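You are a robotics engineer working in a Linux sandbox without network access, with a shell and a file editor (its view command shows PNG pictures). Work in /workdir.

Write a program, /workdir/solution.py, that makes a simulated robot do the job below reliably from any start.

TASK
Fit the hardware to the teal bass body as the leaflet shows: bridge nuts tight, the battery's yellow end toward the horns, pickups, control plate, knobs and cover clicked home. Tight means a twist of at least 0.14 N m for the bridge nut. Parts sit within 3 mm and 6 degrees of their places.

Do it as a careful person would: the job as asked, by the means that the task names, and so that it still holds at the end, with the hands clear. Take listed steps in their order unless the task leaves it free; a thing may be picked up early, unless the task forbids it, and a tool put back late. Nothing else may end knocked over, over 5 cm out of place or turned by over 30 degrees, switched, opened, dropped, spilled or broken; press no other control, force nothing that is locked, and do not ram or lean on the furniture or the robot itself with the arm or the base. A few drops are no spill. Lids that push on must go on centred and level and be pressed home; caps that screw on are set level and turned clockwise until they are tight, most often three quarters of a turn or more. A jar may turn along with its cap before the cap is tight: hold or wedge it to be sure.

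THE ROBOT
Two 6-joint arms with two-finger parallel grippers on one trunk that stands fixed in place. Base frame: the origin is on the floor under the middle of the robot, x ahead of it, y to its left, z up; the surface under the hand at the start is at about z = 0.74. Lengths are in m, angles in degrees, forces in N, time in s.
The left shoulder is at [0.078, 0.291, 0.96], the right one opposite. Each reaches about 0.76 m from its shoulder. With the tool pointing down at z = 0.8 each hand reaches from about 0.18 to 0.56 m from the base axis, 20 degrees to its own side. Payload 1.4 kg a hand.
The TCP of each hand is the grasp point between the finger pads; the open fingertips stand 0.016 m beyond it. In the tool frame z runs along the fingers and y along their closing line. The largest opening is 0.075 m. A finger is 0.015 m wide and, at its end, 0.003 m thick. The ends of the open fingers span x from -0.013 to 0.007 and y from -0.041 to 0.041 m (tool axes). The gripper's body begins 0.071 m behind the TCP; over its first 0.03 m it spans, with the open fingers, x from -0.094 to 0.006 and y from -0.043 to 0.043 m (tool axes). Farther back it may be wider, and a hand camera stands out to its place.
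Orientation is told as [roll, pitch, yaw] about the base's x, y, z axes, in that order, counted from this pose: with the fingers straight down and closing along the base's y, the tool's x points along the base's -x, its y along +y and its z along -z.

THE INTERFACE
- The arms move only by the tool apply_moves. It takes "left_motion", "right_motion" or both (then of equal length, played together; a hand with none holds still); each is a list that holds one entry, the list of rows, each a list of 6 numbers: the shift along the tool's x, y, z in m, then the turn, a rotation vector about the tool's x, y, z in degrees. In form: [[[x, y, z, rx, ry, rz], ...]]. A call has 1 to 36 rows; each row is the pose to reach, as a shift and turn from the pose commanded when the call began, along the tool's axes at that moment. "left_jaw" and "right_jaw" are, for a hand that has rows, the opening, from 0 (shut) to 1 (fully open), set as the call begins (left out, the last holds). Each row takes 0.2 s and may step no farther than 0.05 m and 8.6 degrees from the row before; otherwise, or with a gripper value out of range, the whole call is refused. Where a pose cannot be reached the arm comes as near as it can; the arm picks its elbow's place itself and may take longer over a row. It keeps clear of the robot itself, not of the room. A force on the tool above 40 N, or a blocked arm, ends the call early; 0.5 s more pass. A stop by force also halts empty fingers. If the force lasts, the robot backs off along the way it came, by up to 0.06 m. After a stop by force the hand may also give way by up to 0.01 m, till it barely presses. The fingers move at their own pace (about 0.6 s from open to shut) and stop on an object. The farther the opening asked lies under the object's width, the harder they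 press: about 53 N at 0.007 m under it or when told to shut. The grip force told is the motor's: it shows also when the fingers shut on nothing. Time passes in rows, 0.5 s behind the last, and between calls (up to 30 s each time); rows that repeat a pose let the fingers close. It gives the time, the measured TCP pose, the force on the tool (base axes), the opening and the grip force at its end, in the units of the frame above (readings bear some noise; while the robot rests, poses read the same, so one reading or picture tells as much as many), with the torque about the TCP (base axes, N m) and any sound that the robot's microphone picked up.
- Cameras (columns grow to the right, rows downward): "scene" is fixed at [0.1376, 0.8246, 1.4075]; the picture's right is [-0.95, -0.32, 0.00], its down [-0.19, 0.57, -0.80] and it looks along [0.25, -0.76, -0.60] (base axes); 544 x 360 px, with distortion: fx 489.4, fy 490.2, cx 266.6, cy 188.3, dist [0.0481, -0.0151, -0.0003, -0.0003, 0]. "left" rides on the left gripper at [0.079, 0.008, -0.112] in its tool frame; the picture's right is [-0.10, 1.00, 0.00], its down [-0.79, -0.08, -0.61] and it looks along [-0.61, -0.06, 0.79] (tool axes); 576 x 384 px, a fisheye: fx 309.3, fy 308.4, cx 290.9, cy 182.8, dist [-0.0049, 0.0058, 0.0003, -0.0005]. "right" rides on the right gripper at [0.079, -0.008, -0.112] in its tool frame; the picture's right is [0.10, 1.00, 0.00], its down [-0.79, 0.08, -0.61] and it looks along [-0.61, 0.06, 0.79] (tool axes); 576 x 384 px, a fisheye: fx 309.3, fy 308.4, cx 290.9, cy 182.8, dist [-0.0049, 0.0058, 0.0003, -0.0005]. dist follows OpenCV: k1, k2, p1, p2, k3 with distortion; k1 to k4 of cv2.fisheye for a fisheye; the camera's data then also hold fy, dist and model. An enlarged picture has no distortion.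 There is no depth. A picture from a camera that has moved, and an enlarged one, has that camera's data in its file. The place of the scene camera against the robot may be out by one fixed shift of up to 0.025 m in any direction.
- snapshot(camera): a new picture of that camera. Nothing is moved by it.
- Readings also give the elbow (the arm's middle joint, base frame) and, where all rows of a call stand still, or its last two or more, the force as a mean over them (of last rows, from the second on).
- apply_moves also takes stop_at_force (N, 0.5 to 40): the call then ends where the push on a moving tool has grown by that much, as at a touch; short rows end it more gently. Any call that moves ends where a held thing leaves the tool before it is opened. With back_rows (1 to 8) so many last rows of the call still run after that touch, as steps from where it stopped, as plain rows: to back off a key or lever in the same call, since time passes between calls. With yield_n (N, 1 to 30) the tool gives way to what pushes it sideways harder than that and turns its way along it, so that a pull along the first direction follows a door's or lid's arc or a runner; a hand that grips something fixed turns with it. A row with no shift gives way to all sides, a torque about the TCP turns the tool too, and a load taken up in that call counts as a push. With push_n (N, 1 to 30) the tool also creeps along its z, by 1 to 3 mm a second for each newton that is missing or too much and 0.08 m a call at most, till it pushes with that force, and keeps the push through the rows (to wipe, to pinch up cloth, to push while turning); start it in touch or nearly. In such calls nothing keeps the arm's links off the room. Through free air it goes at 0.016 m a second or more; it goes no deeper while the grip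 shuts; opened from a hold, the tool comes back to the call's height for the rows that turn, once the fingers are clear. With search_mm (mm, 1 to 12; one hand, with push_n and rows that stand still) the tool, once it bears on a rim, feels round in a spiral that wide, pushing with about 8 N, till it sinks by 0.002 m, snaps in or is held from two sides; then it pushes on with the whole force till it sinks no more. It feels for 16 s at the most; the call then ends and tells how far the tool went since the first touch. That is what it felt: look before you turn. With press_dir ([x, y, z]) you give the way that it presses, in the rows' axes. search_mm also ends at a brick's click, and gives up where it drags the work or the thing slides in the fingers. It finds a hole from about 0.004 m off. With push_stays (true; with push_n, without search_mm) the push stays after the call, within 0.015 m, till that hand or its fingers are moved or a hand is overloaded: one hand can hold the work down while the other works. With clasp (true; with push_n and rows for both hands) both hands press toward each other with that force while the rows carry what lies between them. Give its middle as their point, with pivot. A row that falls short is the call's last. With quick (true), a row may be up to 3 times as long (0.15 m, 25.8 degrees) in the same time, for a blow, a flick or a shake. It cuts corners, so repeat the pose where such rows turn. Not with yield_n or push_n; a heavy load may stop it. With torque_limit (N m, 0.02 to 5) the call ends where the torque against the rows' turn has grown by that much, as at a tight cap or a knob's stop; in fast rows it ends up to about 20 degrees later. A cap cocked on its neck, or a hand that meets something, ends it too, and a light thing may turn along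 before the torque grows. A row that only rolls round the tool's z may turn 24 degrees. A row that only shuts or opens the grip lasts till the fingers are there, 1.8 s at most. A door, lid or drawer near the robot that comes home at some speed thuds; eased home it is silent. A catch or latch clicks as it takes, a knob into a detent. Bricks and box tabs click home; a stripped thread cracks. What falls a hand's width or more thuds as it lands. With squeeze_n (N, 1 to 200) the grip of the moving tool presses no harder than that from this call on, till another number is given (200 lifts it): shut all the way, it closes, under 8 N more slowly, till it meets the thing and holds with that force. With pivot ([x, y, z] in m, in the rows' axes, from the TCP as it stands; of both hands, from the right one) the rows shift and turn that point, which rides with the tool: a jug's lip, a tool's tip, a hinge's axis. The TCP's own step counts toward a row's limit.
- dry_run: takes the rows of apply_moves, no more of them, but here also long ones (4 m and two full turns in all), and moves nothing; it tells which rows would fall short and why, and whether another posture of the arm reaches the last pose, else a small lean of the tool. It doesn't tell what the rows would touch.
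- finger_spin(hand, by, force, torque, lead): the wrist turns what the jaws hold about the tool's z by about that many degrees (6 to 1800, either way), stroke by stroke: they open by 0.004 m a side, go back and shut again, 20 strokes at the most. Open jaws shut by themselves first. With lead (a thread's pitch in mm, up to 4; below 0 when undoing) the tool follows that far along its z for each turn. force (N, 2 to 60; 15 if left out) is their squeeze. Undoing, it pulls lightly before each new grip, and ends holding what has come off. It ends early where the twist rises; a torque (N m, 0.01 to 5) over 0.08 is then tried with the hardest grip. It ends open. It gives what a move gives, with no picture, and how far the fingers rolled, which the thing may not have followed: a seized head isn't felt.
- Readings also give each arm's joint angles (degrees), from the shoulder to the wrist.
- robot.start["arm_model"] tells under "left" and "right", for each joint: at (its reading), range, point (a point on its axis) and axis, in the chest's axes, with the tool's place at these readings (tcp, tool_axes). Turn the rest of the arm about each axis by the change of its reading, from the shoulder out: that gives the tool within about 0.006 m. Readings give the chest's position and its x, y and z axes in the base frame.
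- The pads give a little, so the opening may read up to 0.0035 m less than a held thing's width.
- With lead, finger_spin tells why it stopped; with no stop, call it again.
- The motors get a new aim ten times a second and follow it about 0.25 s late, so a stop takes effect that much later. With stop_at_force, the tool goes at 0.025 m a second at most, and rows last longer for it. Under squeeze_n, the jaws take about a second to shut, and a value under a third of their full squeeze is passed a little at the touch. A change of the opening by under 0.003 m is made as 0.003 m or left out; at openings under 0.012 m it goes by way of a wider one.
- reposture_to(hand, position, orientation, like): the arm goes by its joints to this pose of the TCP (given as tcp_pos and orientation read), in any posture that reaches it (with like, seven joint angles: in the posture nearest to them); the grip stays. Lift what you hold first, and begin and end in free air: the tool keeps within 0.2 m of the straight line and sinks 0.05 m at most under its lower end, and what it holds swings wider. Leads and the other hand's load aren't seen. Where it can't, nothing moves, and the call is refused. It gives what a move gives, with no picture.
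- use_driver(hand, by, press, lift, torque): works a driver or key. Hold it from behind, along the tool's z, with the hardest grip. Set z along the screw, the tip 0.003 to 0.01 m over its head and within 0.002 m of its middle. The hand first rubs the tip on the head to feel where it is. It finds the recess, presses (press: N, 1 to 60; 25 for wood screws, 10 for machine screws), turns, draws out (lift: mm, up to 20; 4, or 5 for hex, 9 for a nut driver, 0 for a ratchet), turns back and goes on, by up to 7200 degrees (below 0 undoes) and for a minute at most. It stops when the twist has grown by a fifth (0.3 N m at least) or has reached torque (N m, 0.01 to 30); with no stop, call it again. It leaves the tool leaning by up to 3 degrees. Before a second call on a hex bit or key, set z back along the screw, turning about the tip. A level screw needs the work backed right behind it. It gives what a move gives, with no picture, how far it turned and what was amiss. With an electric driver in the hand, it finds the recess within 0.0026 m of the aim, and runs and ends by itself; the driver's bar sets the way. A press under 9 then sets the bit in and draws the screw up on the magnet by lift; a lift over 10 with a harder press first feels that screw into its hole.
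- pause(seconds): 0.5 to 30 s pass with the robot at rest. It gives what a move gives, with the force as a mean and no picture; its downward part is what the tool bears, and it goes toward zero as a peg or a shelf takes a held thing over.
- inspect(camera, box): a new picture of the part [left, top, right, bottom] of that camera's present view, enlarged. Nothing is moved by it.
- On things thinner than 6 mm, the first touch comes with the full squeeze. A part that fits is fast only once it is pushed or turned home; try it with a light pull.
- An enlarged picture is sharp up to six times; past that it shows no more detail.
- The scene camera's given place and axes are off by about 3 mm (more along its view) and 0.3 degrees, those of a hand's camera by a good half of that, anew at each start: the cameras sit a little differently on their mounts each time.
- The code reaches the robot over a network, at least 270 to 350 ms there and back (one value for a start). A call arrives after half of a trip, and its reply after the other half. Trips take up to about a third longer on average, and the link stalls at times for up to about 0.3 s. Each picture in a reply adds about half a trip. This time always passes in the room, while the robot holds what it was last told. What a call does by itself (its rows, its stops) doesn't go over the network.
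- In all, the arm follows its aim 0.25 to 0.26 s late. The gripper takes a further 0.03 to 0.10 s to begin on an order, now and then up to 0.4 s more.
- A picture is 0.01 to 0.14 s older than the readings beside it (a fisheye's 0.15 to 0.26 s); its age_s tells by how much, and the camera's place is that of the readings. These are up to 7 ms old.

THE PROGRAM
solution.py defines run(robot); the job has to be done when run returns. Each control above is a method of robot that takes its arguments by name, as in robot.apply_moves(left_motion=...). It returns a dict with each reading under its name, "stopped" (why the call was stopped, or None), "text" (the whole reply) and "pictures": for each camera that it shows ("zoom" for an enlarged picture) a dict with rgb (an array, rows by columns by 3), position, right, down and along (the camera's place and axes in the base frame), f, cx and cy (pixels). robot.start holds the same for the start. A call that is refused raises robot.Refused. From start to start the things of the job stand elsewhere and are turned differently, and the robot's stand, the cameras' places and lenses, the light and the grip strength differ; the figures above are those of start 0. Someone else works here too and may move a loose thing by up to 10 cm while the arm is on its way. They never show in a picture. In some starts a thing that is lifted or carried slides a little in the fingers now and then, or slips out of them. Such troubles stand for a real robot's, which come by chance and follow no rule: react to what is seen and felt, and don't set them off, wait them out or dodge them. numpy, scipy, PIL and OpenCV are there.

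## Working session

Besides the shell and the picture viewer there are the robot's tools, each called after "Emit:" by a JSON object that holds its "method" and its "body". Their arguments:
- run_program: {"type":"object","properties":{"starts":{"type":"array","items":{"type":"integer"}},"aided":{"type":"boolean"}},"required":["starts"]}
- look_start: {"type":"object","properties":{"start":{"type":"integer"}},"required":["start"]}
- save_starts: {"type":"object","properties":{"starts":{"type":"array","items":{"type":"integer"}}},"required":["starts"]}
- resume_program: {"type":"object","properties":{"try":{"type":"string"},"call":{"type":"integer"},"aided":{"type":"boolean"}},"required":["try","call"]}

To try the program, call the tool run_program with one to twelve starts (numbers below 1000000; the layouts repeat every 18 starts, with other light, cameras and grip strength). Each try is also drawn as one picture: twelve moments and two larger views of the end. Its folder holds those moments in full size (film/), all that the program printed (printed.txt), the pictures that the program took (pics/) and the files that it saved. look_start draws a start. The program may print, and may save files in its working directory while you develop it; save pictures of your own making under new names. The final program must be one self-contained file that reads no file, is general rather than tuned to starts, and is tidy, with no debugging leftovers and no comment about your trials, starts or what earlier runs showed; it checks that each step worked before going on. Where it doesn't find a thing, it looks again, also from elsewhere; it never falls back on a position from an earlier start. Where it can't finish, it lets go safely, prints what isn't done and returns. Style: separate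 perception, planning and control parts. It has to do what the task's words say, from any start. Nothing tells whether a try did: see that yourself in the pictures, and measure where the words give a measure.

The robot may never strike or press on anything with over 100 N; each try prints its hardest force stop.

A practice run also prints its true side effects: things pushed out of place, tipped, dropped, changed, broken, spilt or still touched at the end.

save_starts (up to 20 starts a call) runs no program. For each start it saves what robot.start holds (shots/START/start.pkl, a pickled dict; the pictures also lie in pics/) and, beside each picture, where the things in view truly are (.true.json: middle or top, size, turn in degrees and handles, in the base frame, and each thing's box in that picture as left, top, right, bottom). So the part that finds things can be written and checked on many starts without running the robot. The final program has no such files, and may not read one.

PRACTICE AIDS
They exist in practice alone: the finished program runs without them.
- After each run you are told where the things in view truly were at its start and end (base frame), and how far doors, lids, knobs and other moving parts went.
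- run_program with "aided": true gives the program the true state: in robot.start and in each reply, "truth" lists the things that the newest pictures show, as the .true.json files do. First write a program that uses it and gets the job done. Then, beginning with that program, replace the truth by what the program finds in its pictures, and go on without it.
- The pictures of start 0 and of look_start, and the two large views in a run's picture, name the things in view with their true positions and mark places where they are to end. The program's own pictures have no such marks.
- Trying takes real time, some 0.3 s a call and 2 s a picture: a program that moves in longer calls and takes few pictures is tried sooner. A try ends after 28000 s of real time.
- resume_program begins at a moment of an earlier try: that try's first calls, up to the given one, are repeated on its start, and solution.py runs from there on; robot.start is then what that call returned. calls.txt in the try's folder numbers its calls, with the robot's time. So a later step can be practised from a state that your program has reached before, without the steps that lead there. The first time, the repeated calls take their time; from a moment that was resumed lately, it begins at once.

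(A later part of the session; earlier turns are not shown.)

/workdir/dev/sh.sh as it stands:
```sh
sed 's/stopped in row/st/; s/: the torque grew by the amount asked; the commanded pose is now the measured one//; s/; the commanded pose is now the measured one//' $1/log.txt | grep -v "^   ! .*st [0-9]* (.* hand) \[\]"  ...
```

Emit:
{"method": "run_program", "body": {"starts": [79,68,69,52,53,54], "aided": true}}

```text
start 79: the program ran to its end; ended at 2285 s after 847 calls; force stops 0; side effects: none; picture: runs/044_start79/film.png
truly, at the start (base frame, m): bass body middle [0.343, -0.024, 0.782], turned -90.0 degrees; bass bridge middle [0.389, 0.278, 0.757], turned -6.0 degrees; string saddle middle [0.168, 0.158, 0.747], turned 90.0 degrees; string saddle middle [0.535, 0.273, 0.762], turned -147.0 degrees; string saddle middle [0.224, 0.387, 0.748], turned 48.0 degrees; string saddle middle [0.443, 0.245, 0.762], turned -90.0 degrees; bass battery middle [0.495, -0.303, 0.765], turned 43.0 degrees; wide pickup middle [0.263, -0.29, 0.768], turned -90.0 degrees; slim pickup middle [0.291, -0.366, 0.762], turned -24.0 degrees; bridge nut middle [0.444, 0.375, 0.751], turned -172.0 degrees; bridge nut middle [0.492, 0.301, 0.759], turned 168.0 degrees; control plate middle [0.36, -0.33, 0.77], turned -90.0 degrees; dome knob middle [0.548, -0.281, 0.761], turned 51.0 degrees; dome knob middle [0.561, -0.372, 0.761], turned 74.0 degrees; dome knob middle [0.402, -0.4, 0.761], turned -123.0 degrees; battery cover middle [0.502, -0.417, 0.758], turned 123.0 degrees
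truly, at the end (base frame, m): bass body middle [0.343, -0.024, 0.782], turned -90.0 degrees; bass bridge middle [0.346, 0.122, 0.797], turned -90.0 degrees; string saddle middle [0.166, 0.152, 0.747], turned 86.0 degrees; string saddle middle [0.318, 0.111, 0.806], turned -90.0 degrees; string saddle middle [0.356, 0.111, 0.806], turned -90.0 degrees; string saddle middle [0.336, 0.111, 0.806], turned -90.0 degrees; bass battery middle [0.495, -0.303, 0.765], turned 43.0 degrees; wide pickup middle [0.346, 0.03, 0.788], turned -90.0 degrees; slim pickup middle [0.346, -0.05, 0.788], turned 90.0 degrees; bridge nut middle [0.4, 0.11, 0.81], turned -48.0 degrees; bridge nut middle [0.292, 0.11, 0.81], turned -148.0 degrees; control plate middle [0.36, -0.33, 0.77], turned -90.0 degrees; dome knob middle [0.548, -0.281, 0.761], turned 51.0 degrees; dome knob middle [0.561, -0.372, 0.761], turned 74.0 degrees; dome knob middle [0.402, -0.4, 0.761], turned -123.0 degrees; battery cover middle [0.502, -0.417, 0.758], turned 123.0 degrees
  TROUBLE [622|1081] the saddle is not in the fingers as it should be
  TROUBLE [706|1192] the saddle does not lie as it did
  TROUBLE [722|1242] the saddle does not lie as it did
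  TROUBLE [741|1302] the saddle does not lie as it did
  TROUBLE [767|1375] the left hand is held up on its way down
  TROUBLE [778|1429] the saddle does not lie as it did
  TROUBLE [794|1492] the saddle does not lie as it did
  TROUBLE [807|1545] no way to take the saddle to its seat
  TROUBLE [811|1594] no way to take the saddle to its seat
  TROUBLE [815|1643] no way to take the saddle to its seat
  TROUBLE [820|1691] no way to take the saddle to its seat
  TROUBLE [825|1733] no way to take the saddle to its seat
  TROUBLE [830|1775] no way to take the saddle to its seat
  TROUBLE [834|1813] no way to take the saddle to its seat
  TROUBLE [839|1855] no way to take the saddle to its seat
  TROUBLE [843|1896] no way to take the saddle to its seat
Stopped: no way to take the saddle to its seat.
Not done: saddle, control plate, knob, knob, knob, battery, battery cover.
hops 9 [847|1908] cpu 653 mem 554

start 68: the program ran to its end; ended at 2545 s after 1229 calls; force stops 0; side effects: none; picture: runs/044_start68/film.png
truly, at the start (base frame, m): bass body middle [0.357, -0.069, 0.782], turned -90.0 degrees; bass bridge middle [0.294, 0.203, 0.757], turned -90.0 degrees; string saddle middle [0.181, 0.147, 0.748], turned 51.0 degrees; string saddle middle [0.427, 0.267, 0.762], turned 22.0 degrees; string saddle middle [0.436, 0.298, 0.762], turned 158.0 degrees; string saddle middle [0.425, 0.156, 0.762], turned -67.0 degrees; bass battery middle [0.516, -0.353, 0.765], turned 4.0 degrees; wide pickup middle [0.249, -0.345, 0.768], turned -83.0 degrees; slim pickup middle [0.275, -0.415, 0.768], turned -90.0 degrees; bridge nut middle [0.265, 0.283, 0.759], turned -23.0 degrees; bridge nut middle [0.35, 0.288, 0.759], turned 73.0 degrees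; control plate middle [0.372, -0.376, 0.77], turned -90.0 degrees; dome knob middle [0.579, -0.328, 0.761], turned 11.0 degrees; dome knob middle [0.57, -0.44, 0.761], turned -174.0 degrees; dome knob middle [0.446, -0.373, 0.761], turned 140.0 degrees; battery cover middle [0.47, -0.464, 0.757], turned -46.0 degrees
truly, at the end (base frame, m): bass body middle [0.357, -0.069, 0.782], turned -90.0 degrees; bass bridge middle [0.362, 0.076, 0.797], turned -90.0 degrees; string saddle middle [0.39, 0.065, 0.806], turned 90.0 degrees; string saddle middle [0.334, 0.066, 0.806], turned 90.0 degrees; string saddle middle [0.371, 0.066, 0.806], turned 90.0 degrees; string saddle middle [0.352, 0.066, 0.806], turned -91.0 degrees; bass battery middle [0.455, 0.005, 0.785], turned -91.0 degrees; wide pickup middle [0.361, -0.015, 0.788], turned -90.0 degrees; slim pickup middle [0.36, -0.095, 0.788], turned -91.0 degrees; bridge nut middle [0.307, 0.065, 0.81], turned 16.0 degrees; bridge nut middle [0.415, 0.064, 0.81], turned 120.0 degrees; control plate middle [0.261, 0.015, 0.791], turned -90.0 degrees; dome knob middle [0.261, 0.015, 0.807], turned 65.0 degrees; dome knob middle [0.26, -0.025, 0.807], turned 169.0 degrees; battery cover middle [0.456, 0.004, 0.798], turned 90.0 degrees; plectrum tin middle [0.228, -0.53, 0.748], turned -84.0 degrees
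  TROUBLE [687|1029] the saddle does not lie as it did
  TROUBLE [705|1052] the saddle does not lie as it did
  TROUBLE [751|1130] the saddle is not where it was
  TROUBLE [775|1187] the saddle does not lie as it did
  TROUBLE [821|1267] the saddle does not lie as it did
  TROUBLE [841|1297] the saddle does not lie as it did
All hardware is fitted.
hops 25 [1229|1796] cpu 278 mem 543

start 69: the program ran to its end; ended at 2142 s after 1048 calls; force stops 0; side effects: none; picture: runs/044_start69/film.png
truly, at the start (base frame, m): bass body middle [0.343, -0.024, 0.782], turned -90.0 degrees; bass bridge middle [0.294, 0.24, 0.757], turned 105.0 degrees; string saddle middle [0.179, 0.371, 0.75], turned -143.0 degrees; string saddle middle [0.371, 0.33, 0.762], turned -80.0 degrees; string saddle middle [0.441, 0.343, 0.762], turned -45.0 degrees; string saddle middle [0.407, 0.244, 0.762], turned -54.0 degrees; bass battery middle [0.566, -0.321, 0.765], turned 98.0 degrees; wide pickup middle [0.227, -0.272, 0.768], turned 81.0 degrees; slim pickup middle [0.262, -0.337, 0.762], turned 115.0 degrees; bridge nut middle [0.281, 0.315, 0.759], turned -150.0 degrees; bridge nut middle [0.487, 0.348, 0.759], turned 67.0 degrees; control plate middle [0.363, -0.346, 0.766], turned 73.0 degrees; dome knob middle [0.474, -0.288, 0.761], turned 143.0 degrees; dome knob middle [0.42, -0.33, 0.761], turned -90.0 degrees; dome knob middle [0.42, -0.385, 0.761], turned -90.0 degrees; battery cover middle [0.571, -0.407, 0.758], turned -163.0 degrees
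truly, at the end (base frame, m): bass body middle [0.343, -0.023, 0.782], turned -90.0 degrees; bass bridge middle [0.347, 0.122, 0.797], turned -90.0 degrees; string saddle middle [0.337, 0.111, 0.806], turned -91.0 degrees; string saddle middle [0.318, 0.111, 0.806], turned -90.0 degrees; string saddle middle [0.356, 0.111, 0.806], turned -90.0 degrees; string saddle middle [0.375, 0.111, 0.806], turned -91.0 degrees; wide pickup middle [0.346, 0.03, 0.788], turned 90.0 degrees; slim pickup middle [0.346, -0.05, 0.788], turned 89.0 degrees; bridge nut middle [0.4, 0.11, 0.81], turned 110.0 degrees; bridge nut middle [0.292, 0.11, 0.81], turned 81.0 degrees; control plate middle [0.246, 0.06, 0.791], turned -90.0 degrees; dome knob middle [0.246, 0.06, 0.807], turned -158.0 degrees; dome knob middle [0.246, 0.02, 0.807], turned -31.0 degrees; dome knob middle [0.246, 0.1, 0.807], turned -16.0 degrees; battery cover middle [0.441, 0.05, 0.798], turned -90.0 degrees; plectrum tin middle [0.228, -0.48, 0.748], turned -84.0 degrees
All hardware is fitted.
hops 25 [1048|1589] cpu 198 mem 547

start 52: the program ran to its end; ended at 2790 s after 1395 calls; force stops 0; side effects: none; picture: runs/044_start52/film.png
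truly, at the start (base frame, m): bass body middle [0.443, -0.024, 0.782], turned -90.0 degrees; bass bridge middle [0.378, 0.248, 0.757], turned -90.0 degrees; string saddle middle [0.644, 0.273, 0.762], turned 60.0 degrees; string saddle middle [0.59, 0.291, 0.762], turned 31.0 degrees; string saddle middle [0.619, 0.358, 0.762], turned 3.0 degrees; string saddle middle [0.657, 0.242, 0.762], turned 178.0 degrees; bass battery middle [0.541, -0.266, 0.765], turned -180.0 degrees; wide pickup middle [0.363, -0.29, 0.768], turned -90.0 degrees; slim pickup middle [0.389, -0.385, 0.762], turned -127.0 degrees; bridge nut middle [0.49, 0.205, 0.759], turned 16.0 degrees; bridge nut middle [0.267, 0.104, 0.751], turned -98.0 degrees; control plate middle [0.461, -0.319, 0.766], turned -91.0 degrees; dome knob middle [0.632, -0.311, 0.761], turned 118.0 degrees; dome knob middle [0.511, -0.379, 0.761], turned 100.0 degrees; dome knob middle [0.65, -0.438, 0.749], turned 9.0 degrees; battery cover middle [0.578, -0.37, 0.758], turned -90.0 degrees
truly, at the end (base frame, m): bass body middle [0.442, -0.023, 0.782], turned -90.0 degrees; bass bridge middle [0.443, 0.122, 0.797], turned -89.0 degrees; string saddle middle [0.434, 0.111, 0.806], turned 90.0 degrees; string saddle middle [0.414, 0.111, 0.806], turned -90.0 degrees; string saddle middle [0.472, 0.112, 0.806], turned 91.0 degrees; string saddle middle [0.453, 0.112, 0.806], turned 91.0 degrees; bass battery middle [0.539, 0.052, 0.785], turned -89.0 degrees; wide pickup middle [0.445, 0.031, 0.788], turned -90.0 degrees; slim pickup middle [0.445, -0.049, 0.788], turned -89.0 degrees; bridge nut middle [0.39, 0.11, 0.81], turned 170.0 degrees; bridge nut middle [0.498, 0.111, 0.81], turned -30.0 degrees;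 control plate middle [0.344, 0.06, 0.791], turned 91.0 degrees; dome knob middle [0.344, 0.1, 0.807], turned -180.0 degrees; dome knob middle [0.344, 0.06, 0.807], turned -4.0 degrees; dome knob middle [0.345, 0.02, 0.807], turned 26.0 degrees; battery cover middle [0.54, 0.052, 0.798], turned -89.0 degrees
  TROUBLE [758|1264] the saddle does not enter its seat
All hardware is fitted.
hops 60 [1395|2052] cpu 229 mem 547

start 53: the program ran to its end; ended at 2089 s after 1063 calls; force stops 0; side effects: none; picture: runs/044_start53/film.png
truly, at the start (base frame, m): bass body middle [0.331, 0.072, 0.782], turned -89.0 degrees; bass bridge middle [0.213, 0.326, 0.757], turned 92.0 degrees; string saddle middle [0.475, 0.44, 0.762], turned -21.0 degrees; string saddle middle [0.296, 0.42, 0.762], turned -122.0 degrees; string saddle middle [0.481, 0.393, 0.762], turned -125.0 degrees; string saddle middle [0.474, 0.344, 0.762], turned -158.0 degrees; bass battery middle [0.537, -0.214, 0.765], turned 179.0 degrees; wide pickup middle [0.234, -0.213, 0.768], turned -56.0 degrees; slim pickup middle [0.278, -0.289, 0.762], turned -124.0 degrees; bridge nut middle [0.351, 0.415, 0.759], turned -28.0 degrees; bridge nut middle [0.364, 0.301, 0.759], turned 79.0 degrees; control plate middle [0.352, -0.234, 0.77], turned -89.0 degrees; dome knob middle [0.454, -0.208, 0.761], turned -160.0 degrees; dome knob middle [0.56, -0.271, 0.761], turned -94.0 degrees; dome knob middle [0.399, -0.368, 0.749], turned 98.0 degrees; battery cover middle [0.47, -0.273, 0.758], turned -89.0 degrees
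truly, at the end (base frame, m): bass body middle [0.331, 0.072, 0.782], turned -89.0 degrees; bass bridge middle [0.333, 0.217, 0.797], turned -89.0 degrees; string saddle middle [0.361, 0.206, 0.806], turned -89.0 degrees; string saddle middle [0.323, 0.206, 0.806], turned -90.0 degrees; string saddle middle [0.343, 0.206, 0.806], turned 90.0 degrees; wide pickup middle [0.333, 0.125, 0.788], turned -89.0 degrees; slim pickup middle [0.334, 0.045, 0.788], turned 91.0 degrees; bridge nut middle [0.386, 0.206, 0.81], turned 26.0 degrees; control plate middle [0.233, 0.154, 0.791], turned -89.0 degrees; dome knob middle [0.233, 0.154, 0.807], turned 131.0 degrees; dome knob middle [0.233, 0.114, 0.807], turned 93.0 degrees; battery cover middle [0.428, 0.147, 0.798], turned -89.0 degrees; plectrum tin middle [0.228, -0.38, 0.748], turned -84.0 degrees; mailer left front ear middle [0.216, -0.55, 0.741], turned to -0.0 degrees (shut 90.0, open 0.0); mailer left inner wall middle [0.313, -0.476, 0.741], turned to 0.0 degrees (shut 90.0, open 0.0); mailer left wall top middle [0.313, -0.51, 0.741], turned to 0.0 degrees (shut 90.0, open 0.0)
truly, parts that move: mailer left front ear turns from 90 (shut) to 0 (open) degrees: -0 at the start, -0 to -0 on the way, -0 at the end; mailer left inner wall turns from 90 (shut) to 0 (open) degrees: 0 at the start, 0 to 0 on the way, 0 at the end; mailer left wall top turns from 90 (shut) to 0 (open) degrees: 0 at the start, 0 to 0 on the way, 0 at the end
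All hardware is fitted.
hops 27 [1063|1510] cpu 181 mem 645

start 54: the program ran to its end; ended at 2719 s after 1275 calls; force stops 0; side effects: none; picture: runs/044_start54/film.png
truly, at the start (base frame, m): bass body middle [0.443, 0.026, 0.782], turned -90.0 degrees; bass bridge middle [0.378, 0.298, 0.757], turned -90.0 degrees; string saddle middle [0.463, 0.39, 0.762], turned 31.0 degrees; string saddle middle [0.289, 0.266, 0.762], turned 104.0 degrees; string saddle middle [0.574, 0.384, 0.762], turned -132.0 degrees; string saddle middle [0.637, 0.317, 0.762], turned -106.0 degrees; bass battery middle [0.643, -0.226, 0.765], turned 145.0 degrees; wide pickup middle [0.364, -0.251, 0.768], turned 136.0 degrees; slim pickup middle [0.335, -0.354, 0.763], turned 113.0 degrees; bridge nut middle [0.377, 0.382, 0.759], turned -147.0 degrees; bridge nut middle [0.619, 0.441, 0.752], turned -2.0 degrees; control plate middle [0.466, -0.309, 0.766], turned 81.0 degrees; dome knob middle [0.529, -0.265, 0.761], turned 176.0 degrees; dome knob middle [0.602, -0.272, 0.761], turned 150.0 degrees; dome knob middle [0.256, -0.255, 0.749], turned -121.0 degrees; battery cover middle [0.582, -0.349, 0.758], turned -141.0 degrees
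truly, at the end (base frame, m): bass body middle [0.443, 0.027, 0.782], turned -90.0 degrees; bass bridge middle [0.445, 0.171, 0.797], turned -89.0 degrees; string saddle middle [0.455, 0.16, 0.806], turned 91.0 degrees; string saddle middle [0.416, 0.16, 0.806], turned 91.0 degrees; string saddle middle [0.435, 0.16, 0.806], turned -90.0 degrees; string saddle middle [0.473, 0.16, 0.806], turned -90.0 degrees; bass battery middle [0.541, 0.1, 0.785], turned -90.0 degrees; wide pickup middle [0.445, 0.08, 0.788], turned 90.0 degrees; slim pickup middle [0.446, 0.0, 0.788], turned 90.0 degrees; bridge nut middle [0.391, 0.16, 0.81], turned 115.0 degrees; bridge nut middle [0.499, 0.16, 0.81], turned -29.0 degrees; control plate middle [0.345, 0.11, 0.791], turned -90.0 degrees; dome knob middle [0.345, 0.15, 0.807], turned -153.0 degrees; dome knob middle [0.345, 0.11, 0.807], turned -157.0 degrees; dome knob middle [0.346, 0.07, 0.807], turned 75.0 degrees; battery cover middle [0.54, 0.101, 0.798], turned -90.0 degrees
truly, parts that move: mailer left front ear turns from 90 (shut) to 0 (open) degrees: -0 at the start, -0 to -0 on the way, -0 at the end
  TROUBLE [272|520] the left arm was stopped: stopped in row 6 (left hand): the held thing left the tool; the commanded pose is now the measured one
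  TROUBLE [496|862] the bridge nut is not in the fingers as it should be
  TROUBLE [516|883] the bridge nut is not where it was
  TROUBLE [750|1219] the left hand is held up on its way down
  TROUBLE [906|1405] the control plate is not in the fingers as it should be
All hardware is fitted.
hops 19 [1275|1926] cpu 252 mem 515
```

```bash
cd /workdir; sh dev/sh.sh runs/044_start79 | sed -n '/== saddle/,$p' | grep -v "aim off\|^Trying" | tail -72 | head -60; echo ======; sh dev/sh.sh runs/044_start68 | sed -n '/== saddle 3/,/== control/p' | grep -v "aim off\|^Trying"
```

```text
CHECKPOINT saddle call 601 t 1383.5
== saddle 2
  study [612|1054] saddle (163 157 747) T90 s0.73 n 3 sup 0.59 col 0.96 sure 2.2
  plan [612|1069] left ROUGH c4.2 r4.2 w16 o33 3>3 rest (334 246 759)
  sight (-1.8 1.6 0.1) 0.5 deg sup 0.66
   ! [617|1077]  ["left hand out of reach, approached as far as the arm can: row 2 (row 2: the arm would meet the robot's body; short by 0.008 m and 0.0 degrees)"]
   ! [618|1078]  ["left hand out of reach, approached as far as the arm can: row 1 (row 1: the arm would meet the robot's body; short by 0.004 m and 0.0 degrees)"]
   ! [620|1079]  ["left hand out of reach, approached as far as the arm can: row 5 (row 5: the arm would meet the robot's body; short by 0.004 m and 0.0 degrees)"]
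   ! [621|1079]  ["left hand out of reach, approached as far as the arm can: row 1 (row 1: the arm would meet the robot's body; short by 0.005 m and 0.0 degrees)"]
  TROUBLE [622|1081] the saddle is not in the fingers as it should be
== saddle 2
  study [643|1101] saddle (221 385 748) T90 s0.68 n 3 sup 0.70 col 1.00 sure 3.2
  plan [643|1104] left  c9.1 r2.0 w14 o25 23>-53 rest (385 289 752)
  sight (0.2 0.6 1.6) 0.2 deg sup 0.71
  held (0.4 -0.2 1.1 -0.0 -5.1 0.1) 0.65 w13.5
  held (0.6 -0.1 0.6 0.1 0.5 0.1) 0.77 w13.5
  plan [660|1120] left  c1.2 r1.1 w16 o27 -8>-8 
  sight (-3.8 5.8 0.2) 0.5 deg sup 0.70
  held (-0.6 -0.3 0.9 0.1 -0.2 0.0) 0.72 w15.0
  measure [691|1148] 0.5 [([0.356, 0.111, 0.806], 0)]
CHECKPOINT saddle call 692 t 1563.0
== saddle 3
  study [704|1168] saddle (162 150 747) T89 s0.73 n 3 sup 0.64 col 0.84 sure 1.2
  plan [704|1186] left ROUGH c5.0 r5.0 w17 o30 3>3 rest (334 245 759)
  TROUBLE [706|1192] the saddle does not lie as it did
== saddle 3
  study [720|1211] saddle (161 151 747) T89 s0.73 n 3 sup 0.64 col 1.00 sure 0.7
  plan [720|1233] left ROUGH c8.0 r8.0 w17 o29 4>4 rest (388 298 759)
  TROUBLE [722|1242] the saddle does not lie as it did
== saddle 3
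  study [738|1261] saddle (161 150 747) T89 s0.73 n 3 sup 0.63 col 0.90 sure 1.7
  plan [738|1290] left ROUGH c10.9 r10.9 w17 o32 4>4 rest (334 245 759)
  TROUBLE [741|1302] the saddle does not lie as it did
== saddle 3
   ! [749|1311]  ["left hand out of reach, approached as far as the arm can: row 6 (row 6: the arm would meet the robot's body; short by 0.003 m and 4.0 degrees)"]
   ! [755|1318]  ['left hand out of reach, approached as far as the arm can: row 1 (row 1: joint 4 at its end (1 is at the shoulder); short by 0.008 m and 0.0 degrees)']
   ! [756|1319]  ['left hand out of reach, approached as far as the arm can: row 1 (row 1: joint 4 at its end (1 is at the shoulder); short by 0.01 m and 0.0 degrees)']
  study [760|1326] saddle (162 150 747) T89 s0.73 n 3 sup 0.68 col 0.89 sure 1.7
  plan [760|1362] left ROUGH c13.6 r13.6 w17 o29 3>3 rest (334 245 759)
   ! [761|1370]  ["left hand out of reach, approached as far as the arm can: row 4 (row 4: the arm would meet the robot's body; short by 0.003 m and 5.0 degrees)"]
   ! [762|1371]  ["left hand out of reach, approached as far as the arm can: row 1 (row 1: the arm would meet the robot's body; short by 0.005 m and 7.0 degrees)"]
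  sight (-0.1 -0.4 -1.6) 0.3 deg sup 0.65
   ! [767|1375]  ["left hand out of reach, approached as far as the arm can: row 2 (row 2: the arm would meet the robot's body; short by 0.005 m and 0.0 degrees)"]
  TROUBLE [767|1375] the left hand is held up on its way down
== saddle 3
  plan [776|1418] left ROUGH c17.2 r17.2 w16 o25 2>2 rest (388 298 759)
  TROUBLE [778|1429] the saddle does not lie as it did
== saddle 3
  study [792|1447] saddle (162 150 747) T89 s0.73 n 3 sup 0.64 col 0.90 sure 1.7
  plan [792|1481] left ROUGH c19.9 r19.9 w17 o29 3>3 rest (388 298 759)
  TROUBLE [794|1492] the saddle does not lie as it did
== saddle 3
  study [807|1510] saddle (162 150 747) T89 s0.73 n 3 sup 0.59 col 0.81 sure 1.4
  TROUBLE [807|1545] no way to take the saddle to its seat
== saddle 3
  TROUBLE [811|1594] no way to take the saddle to its seat
== saddle 3
  TROUBLE [815|1643] no way to take the saddle to its seat
== saddle 3
  TROUBLE [820|1691] no way to take the saddle to its seat
======
== saddle 3
  study [685|1021] saddle (179 149 748) T90 s0.49 n 3 sup 0.66 col 1.00 sure 1.2
  plan [685|1025] left  c14.0 r1.0 w14 o25 0>0 rest (322 195 760)
  TROUBLE [687|1029] the saddle does not lie as it did
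== saddle 3
  study [703|1047] saddle (179 148 748) T89 s0.49 n 3 sup 0.65 col 0.99 sure 0.8
  plan [703|1049] left  c17.0 r4.0 w14 o25 1>0 rest (322 195 760)
  TROUBLE [705|1052] the saddle does not lie as it did
== saddle 3
   ! [718|1070]  ["left hand out of reach, approached as far as the arm can: row 15 (row 15: the arm would meet the robot's body; short by 0.003 m and 8.0 degrees)"]
   ! [719|1070]  ["left hand out of reach, approached as far as the arm can: row 1 (row 1: the arm would meet the robot's body; short by 0.005 m and 7.0 degrees)"]
  study [724|1079] saddle (179 150 748) T89 s0.49 n 3 sup 0.51 col 0.98 sure 0.9
  plan DRAG [724|1100] left r6.0 (0.0 30.0 0.0) 30 -150
   ! [726|1106]  ["left hand out of reach, approached as far as the arm can: row 6 (row 6: the arm would meet the robot's body; short by 0.004 m and 3.0 degrees)"]
  sight (-1.0 0.9 1.0) 0.6 deg sup 0.76
   ! [728|1108]  ["left hand out of reach, approached as far as the arm can: row 1 (row 1: the arm would meet the robot's body; short by 0.009 m and 1.0 degrees)"]
   ! [729|1108]  ["left hand out of reach, approached as far as the arm can: row 1 (row 1: the arm would meet the robot's body; short by 0.013 m and 3.0 degrees)"]
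   ! [730|1108]  ["left hand out of reach, approached as far as the arm can: row 1 (row 1: the arm would meet the robot's body; short by 0.011 m and 2.0 degrees)"]
   bear 3 (0.4 0.1 -0.3) 0.2 deg F (1 1 3)
  TROUBLE [751|1130] the saddle is not where it was
== saddle 3
  exam pale (297 113 800) 39 []
  exam yellow (180 166 760) 17 ['saddle (181 167 748) T90 s0.67']
find 76 missing {} exams 26 [763|1144] ['saddle (181 167 748) T90 s0.67']
  study [773|1160] saddle (182 164 748) T90 s0.67 n 3 sup 0.61 col 0.99 sure 2.0
  plan [773|1179] left ROUGH c5.0 r5.0 w23 o33 6>6 rest (324 215 760)
  TROUBLE [775|1187] the saddle does not lie as it did
== saddle 3
  study [793|1207] saddle (182 163 748) T89 s0.67 n 3 sup 0.60 col 0.99 sure 0.8
  plan DRAG [793|1228] left r7.5 (0.0 30.0 0.0) 30 -135
   ! [796|1236]  ["left hand out of reach, approached as far as the arm can: row 5 (row 5: the arm would meet the robot's body; short by 0.006 m and 0.0 degrees)"]
  sight (0.5 0.9 1.8) 0.2 deg sup 0.81
   ! [798|1237]  ["left hand out of reach, approached as far as the arm can: row 1 (row 1: the arm would meet the robot's body; short by 0.007 m and 1.0 degrees)"]
   ! [799|1238]  ["left hand out of reach, approached as far as the arm can: row 1 (row 1: the arm would meet the robot's body; short by 0.008 m and 0.0 degrees)"]
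   ! [800|1238]  ["left hand out of reach, approached as far as the arm can: row 1 (row 1: the arm would meet the robot's body; short by 0.012 m and 1.0 degrees)"]
   bear 3 (0.3 0.2 -0.3) 0.3 deg F (0 1 2)
  study [819|1260] saddle (184 190 748) T90 s0.67 n 3 sup 0.65 col 0.99 sure 2.0
  plan [819|1262] left  c14.4 r1.4 w14 o25 7>8 rest (385 243 760)
  TROUBLE [821|1267] the saddle does not lie as it did
== saddle 3
  study [838|1289] saddle (183 189 748) T90 s0.67 n 3 sup 0.61 col 0.99 sure 2.1
  plan [838|1292] left  c17.2 r4.2 w14 o25 0>0 rest (322 195 760)
  TROUBLE [841|1297] the saddle does not lie as it did
== saddle 3
  study [857|1318] saddle (183 189 748) T90 s0.67 n 3 sup 0.65 col 0.99 sure 1.6
  plan [857|1338] left  c19.5 r6.1 w14 o25 22>23 rest (334 210 760)
  sight (1.9 1.9 1.1) 0.1 deg sup 0.46
  held (0.6 0.0 -0.5 0.1 -0.3 -0.1) 0.72 w13.4
  held (0.4 0.0 -0.8 0.0 -0.3 -0.0) 0.77 w13.4
  plan [874|1362] left  c8.0 r2.1 w14 o25 -53>29 rest (385 193 752)
  sight (1.4 0.7 1.2) 0.4 deg sup 0.66
  held (0.2 0.4 0.6 -0.1 -0.5 -0.0) 0.63 w13.3
  held (-1.2 0.3 1.1 0.1 0.6 0.0) 0.62 w13.3
  plan [890|1378] left  c1.4 r1.1 w16 o27 -8>-8 
  sight (2.0 1.8 0.3) 0.6 deg sup 0.68
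  held (-1.9 -0.1 1.7 -0.1 0.5 0.1) 0.80 w14.8
  measure [941|1436] 0.1 [([0.39, 0.065, 0.806], 0)]
CHECKPOINT saddle call 942 t 2047.4
== control plate 0
```

```bash
cd /workdir; wc -l src/*.py; ls runs/044_start79 | head -80
```

```text
    27 src/00_head.py
    97 src/10_geometry.py
    92 src/20_arm.py
   189 src/30_shapes.py
    79 src/40_models.py
   164 src/44_parts.py
   216 src/50_views.py
   204 src/54_body.py
   262 src/56_recognise.py
   194 src/57_spot.py
   237 src/60_terrain.py
   398 src/64_grasps.py
   219 src/70_control.py
   303 src/76_bench.py
   458 src/80_handling.py
    64 src/90_job.py
  3203 total
calls.txt
film
film.png
log.txt
o_001_ex.png
o_002_ex.png
o_003_ex.png
o_004_ex.png
o_005_ex.png
o_006_ex.png
o_007_ex.png
o_008_ex.png
o_009_ex.png
o_010_ex.png
o_011_ex.png
o_012_ex.png
o_013_ex.png
o_014_ex.png
o_015_ex.png
o_016_ex.png
o_017_ex.png
o_018_ex.png
o_019_ex.png
o_020_ex.png
o_021_study.png
o_022_sight.png
o_023_held.png
o_024_aim.png
o_025_aim.png
o_026_aim.png
o_027_meas.png
o_028_meas.png
o_029_study.png
o_030_sight.png
o_031_held.png
o_032_held.png
o_033_sight.png
o_034_held.png
o_035_aim.png
o_036_aim.png
o_037_aim.png
o_038_meas.png
o_039_meas.png
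o_040_study.png
o_041_sight.png
o_042_held.png
o_043_aim.png
o_044_aim.png
o_045_aim.png
o_046_meas.png
o_047_study.png
o_048_sight.png
o_049_held.png
o_050_aim.png
o_051_aim.png
o_052_aim.png
o_053_meas.png
o_054_meas.png
o_055_study.png
o_056_sight.png
o_057_held.png
o_058_aim.png
o_059_aim.png
o_060_aim.png
o_061_meas.png
o_062_meas.png
o_063_study.png
o_064_sight.png
o_065_held.png
o_066_aim.png
o_067_aim.png
o_068_aim.png
o_069_meas.png
o_070_study.png
o_071_sight.png
o_072_held.png
o_073_aim.png
o_074_aim.png
o_075_aim.png
o_076_meas.png
```

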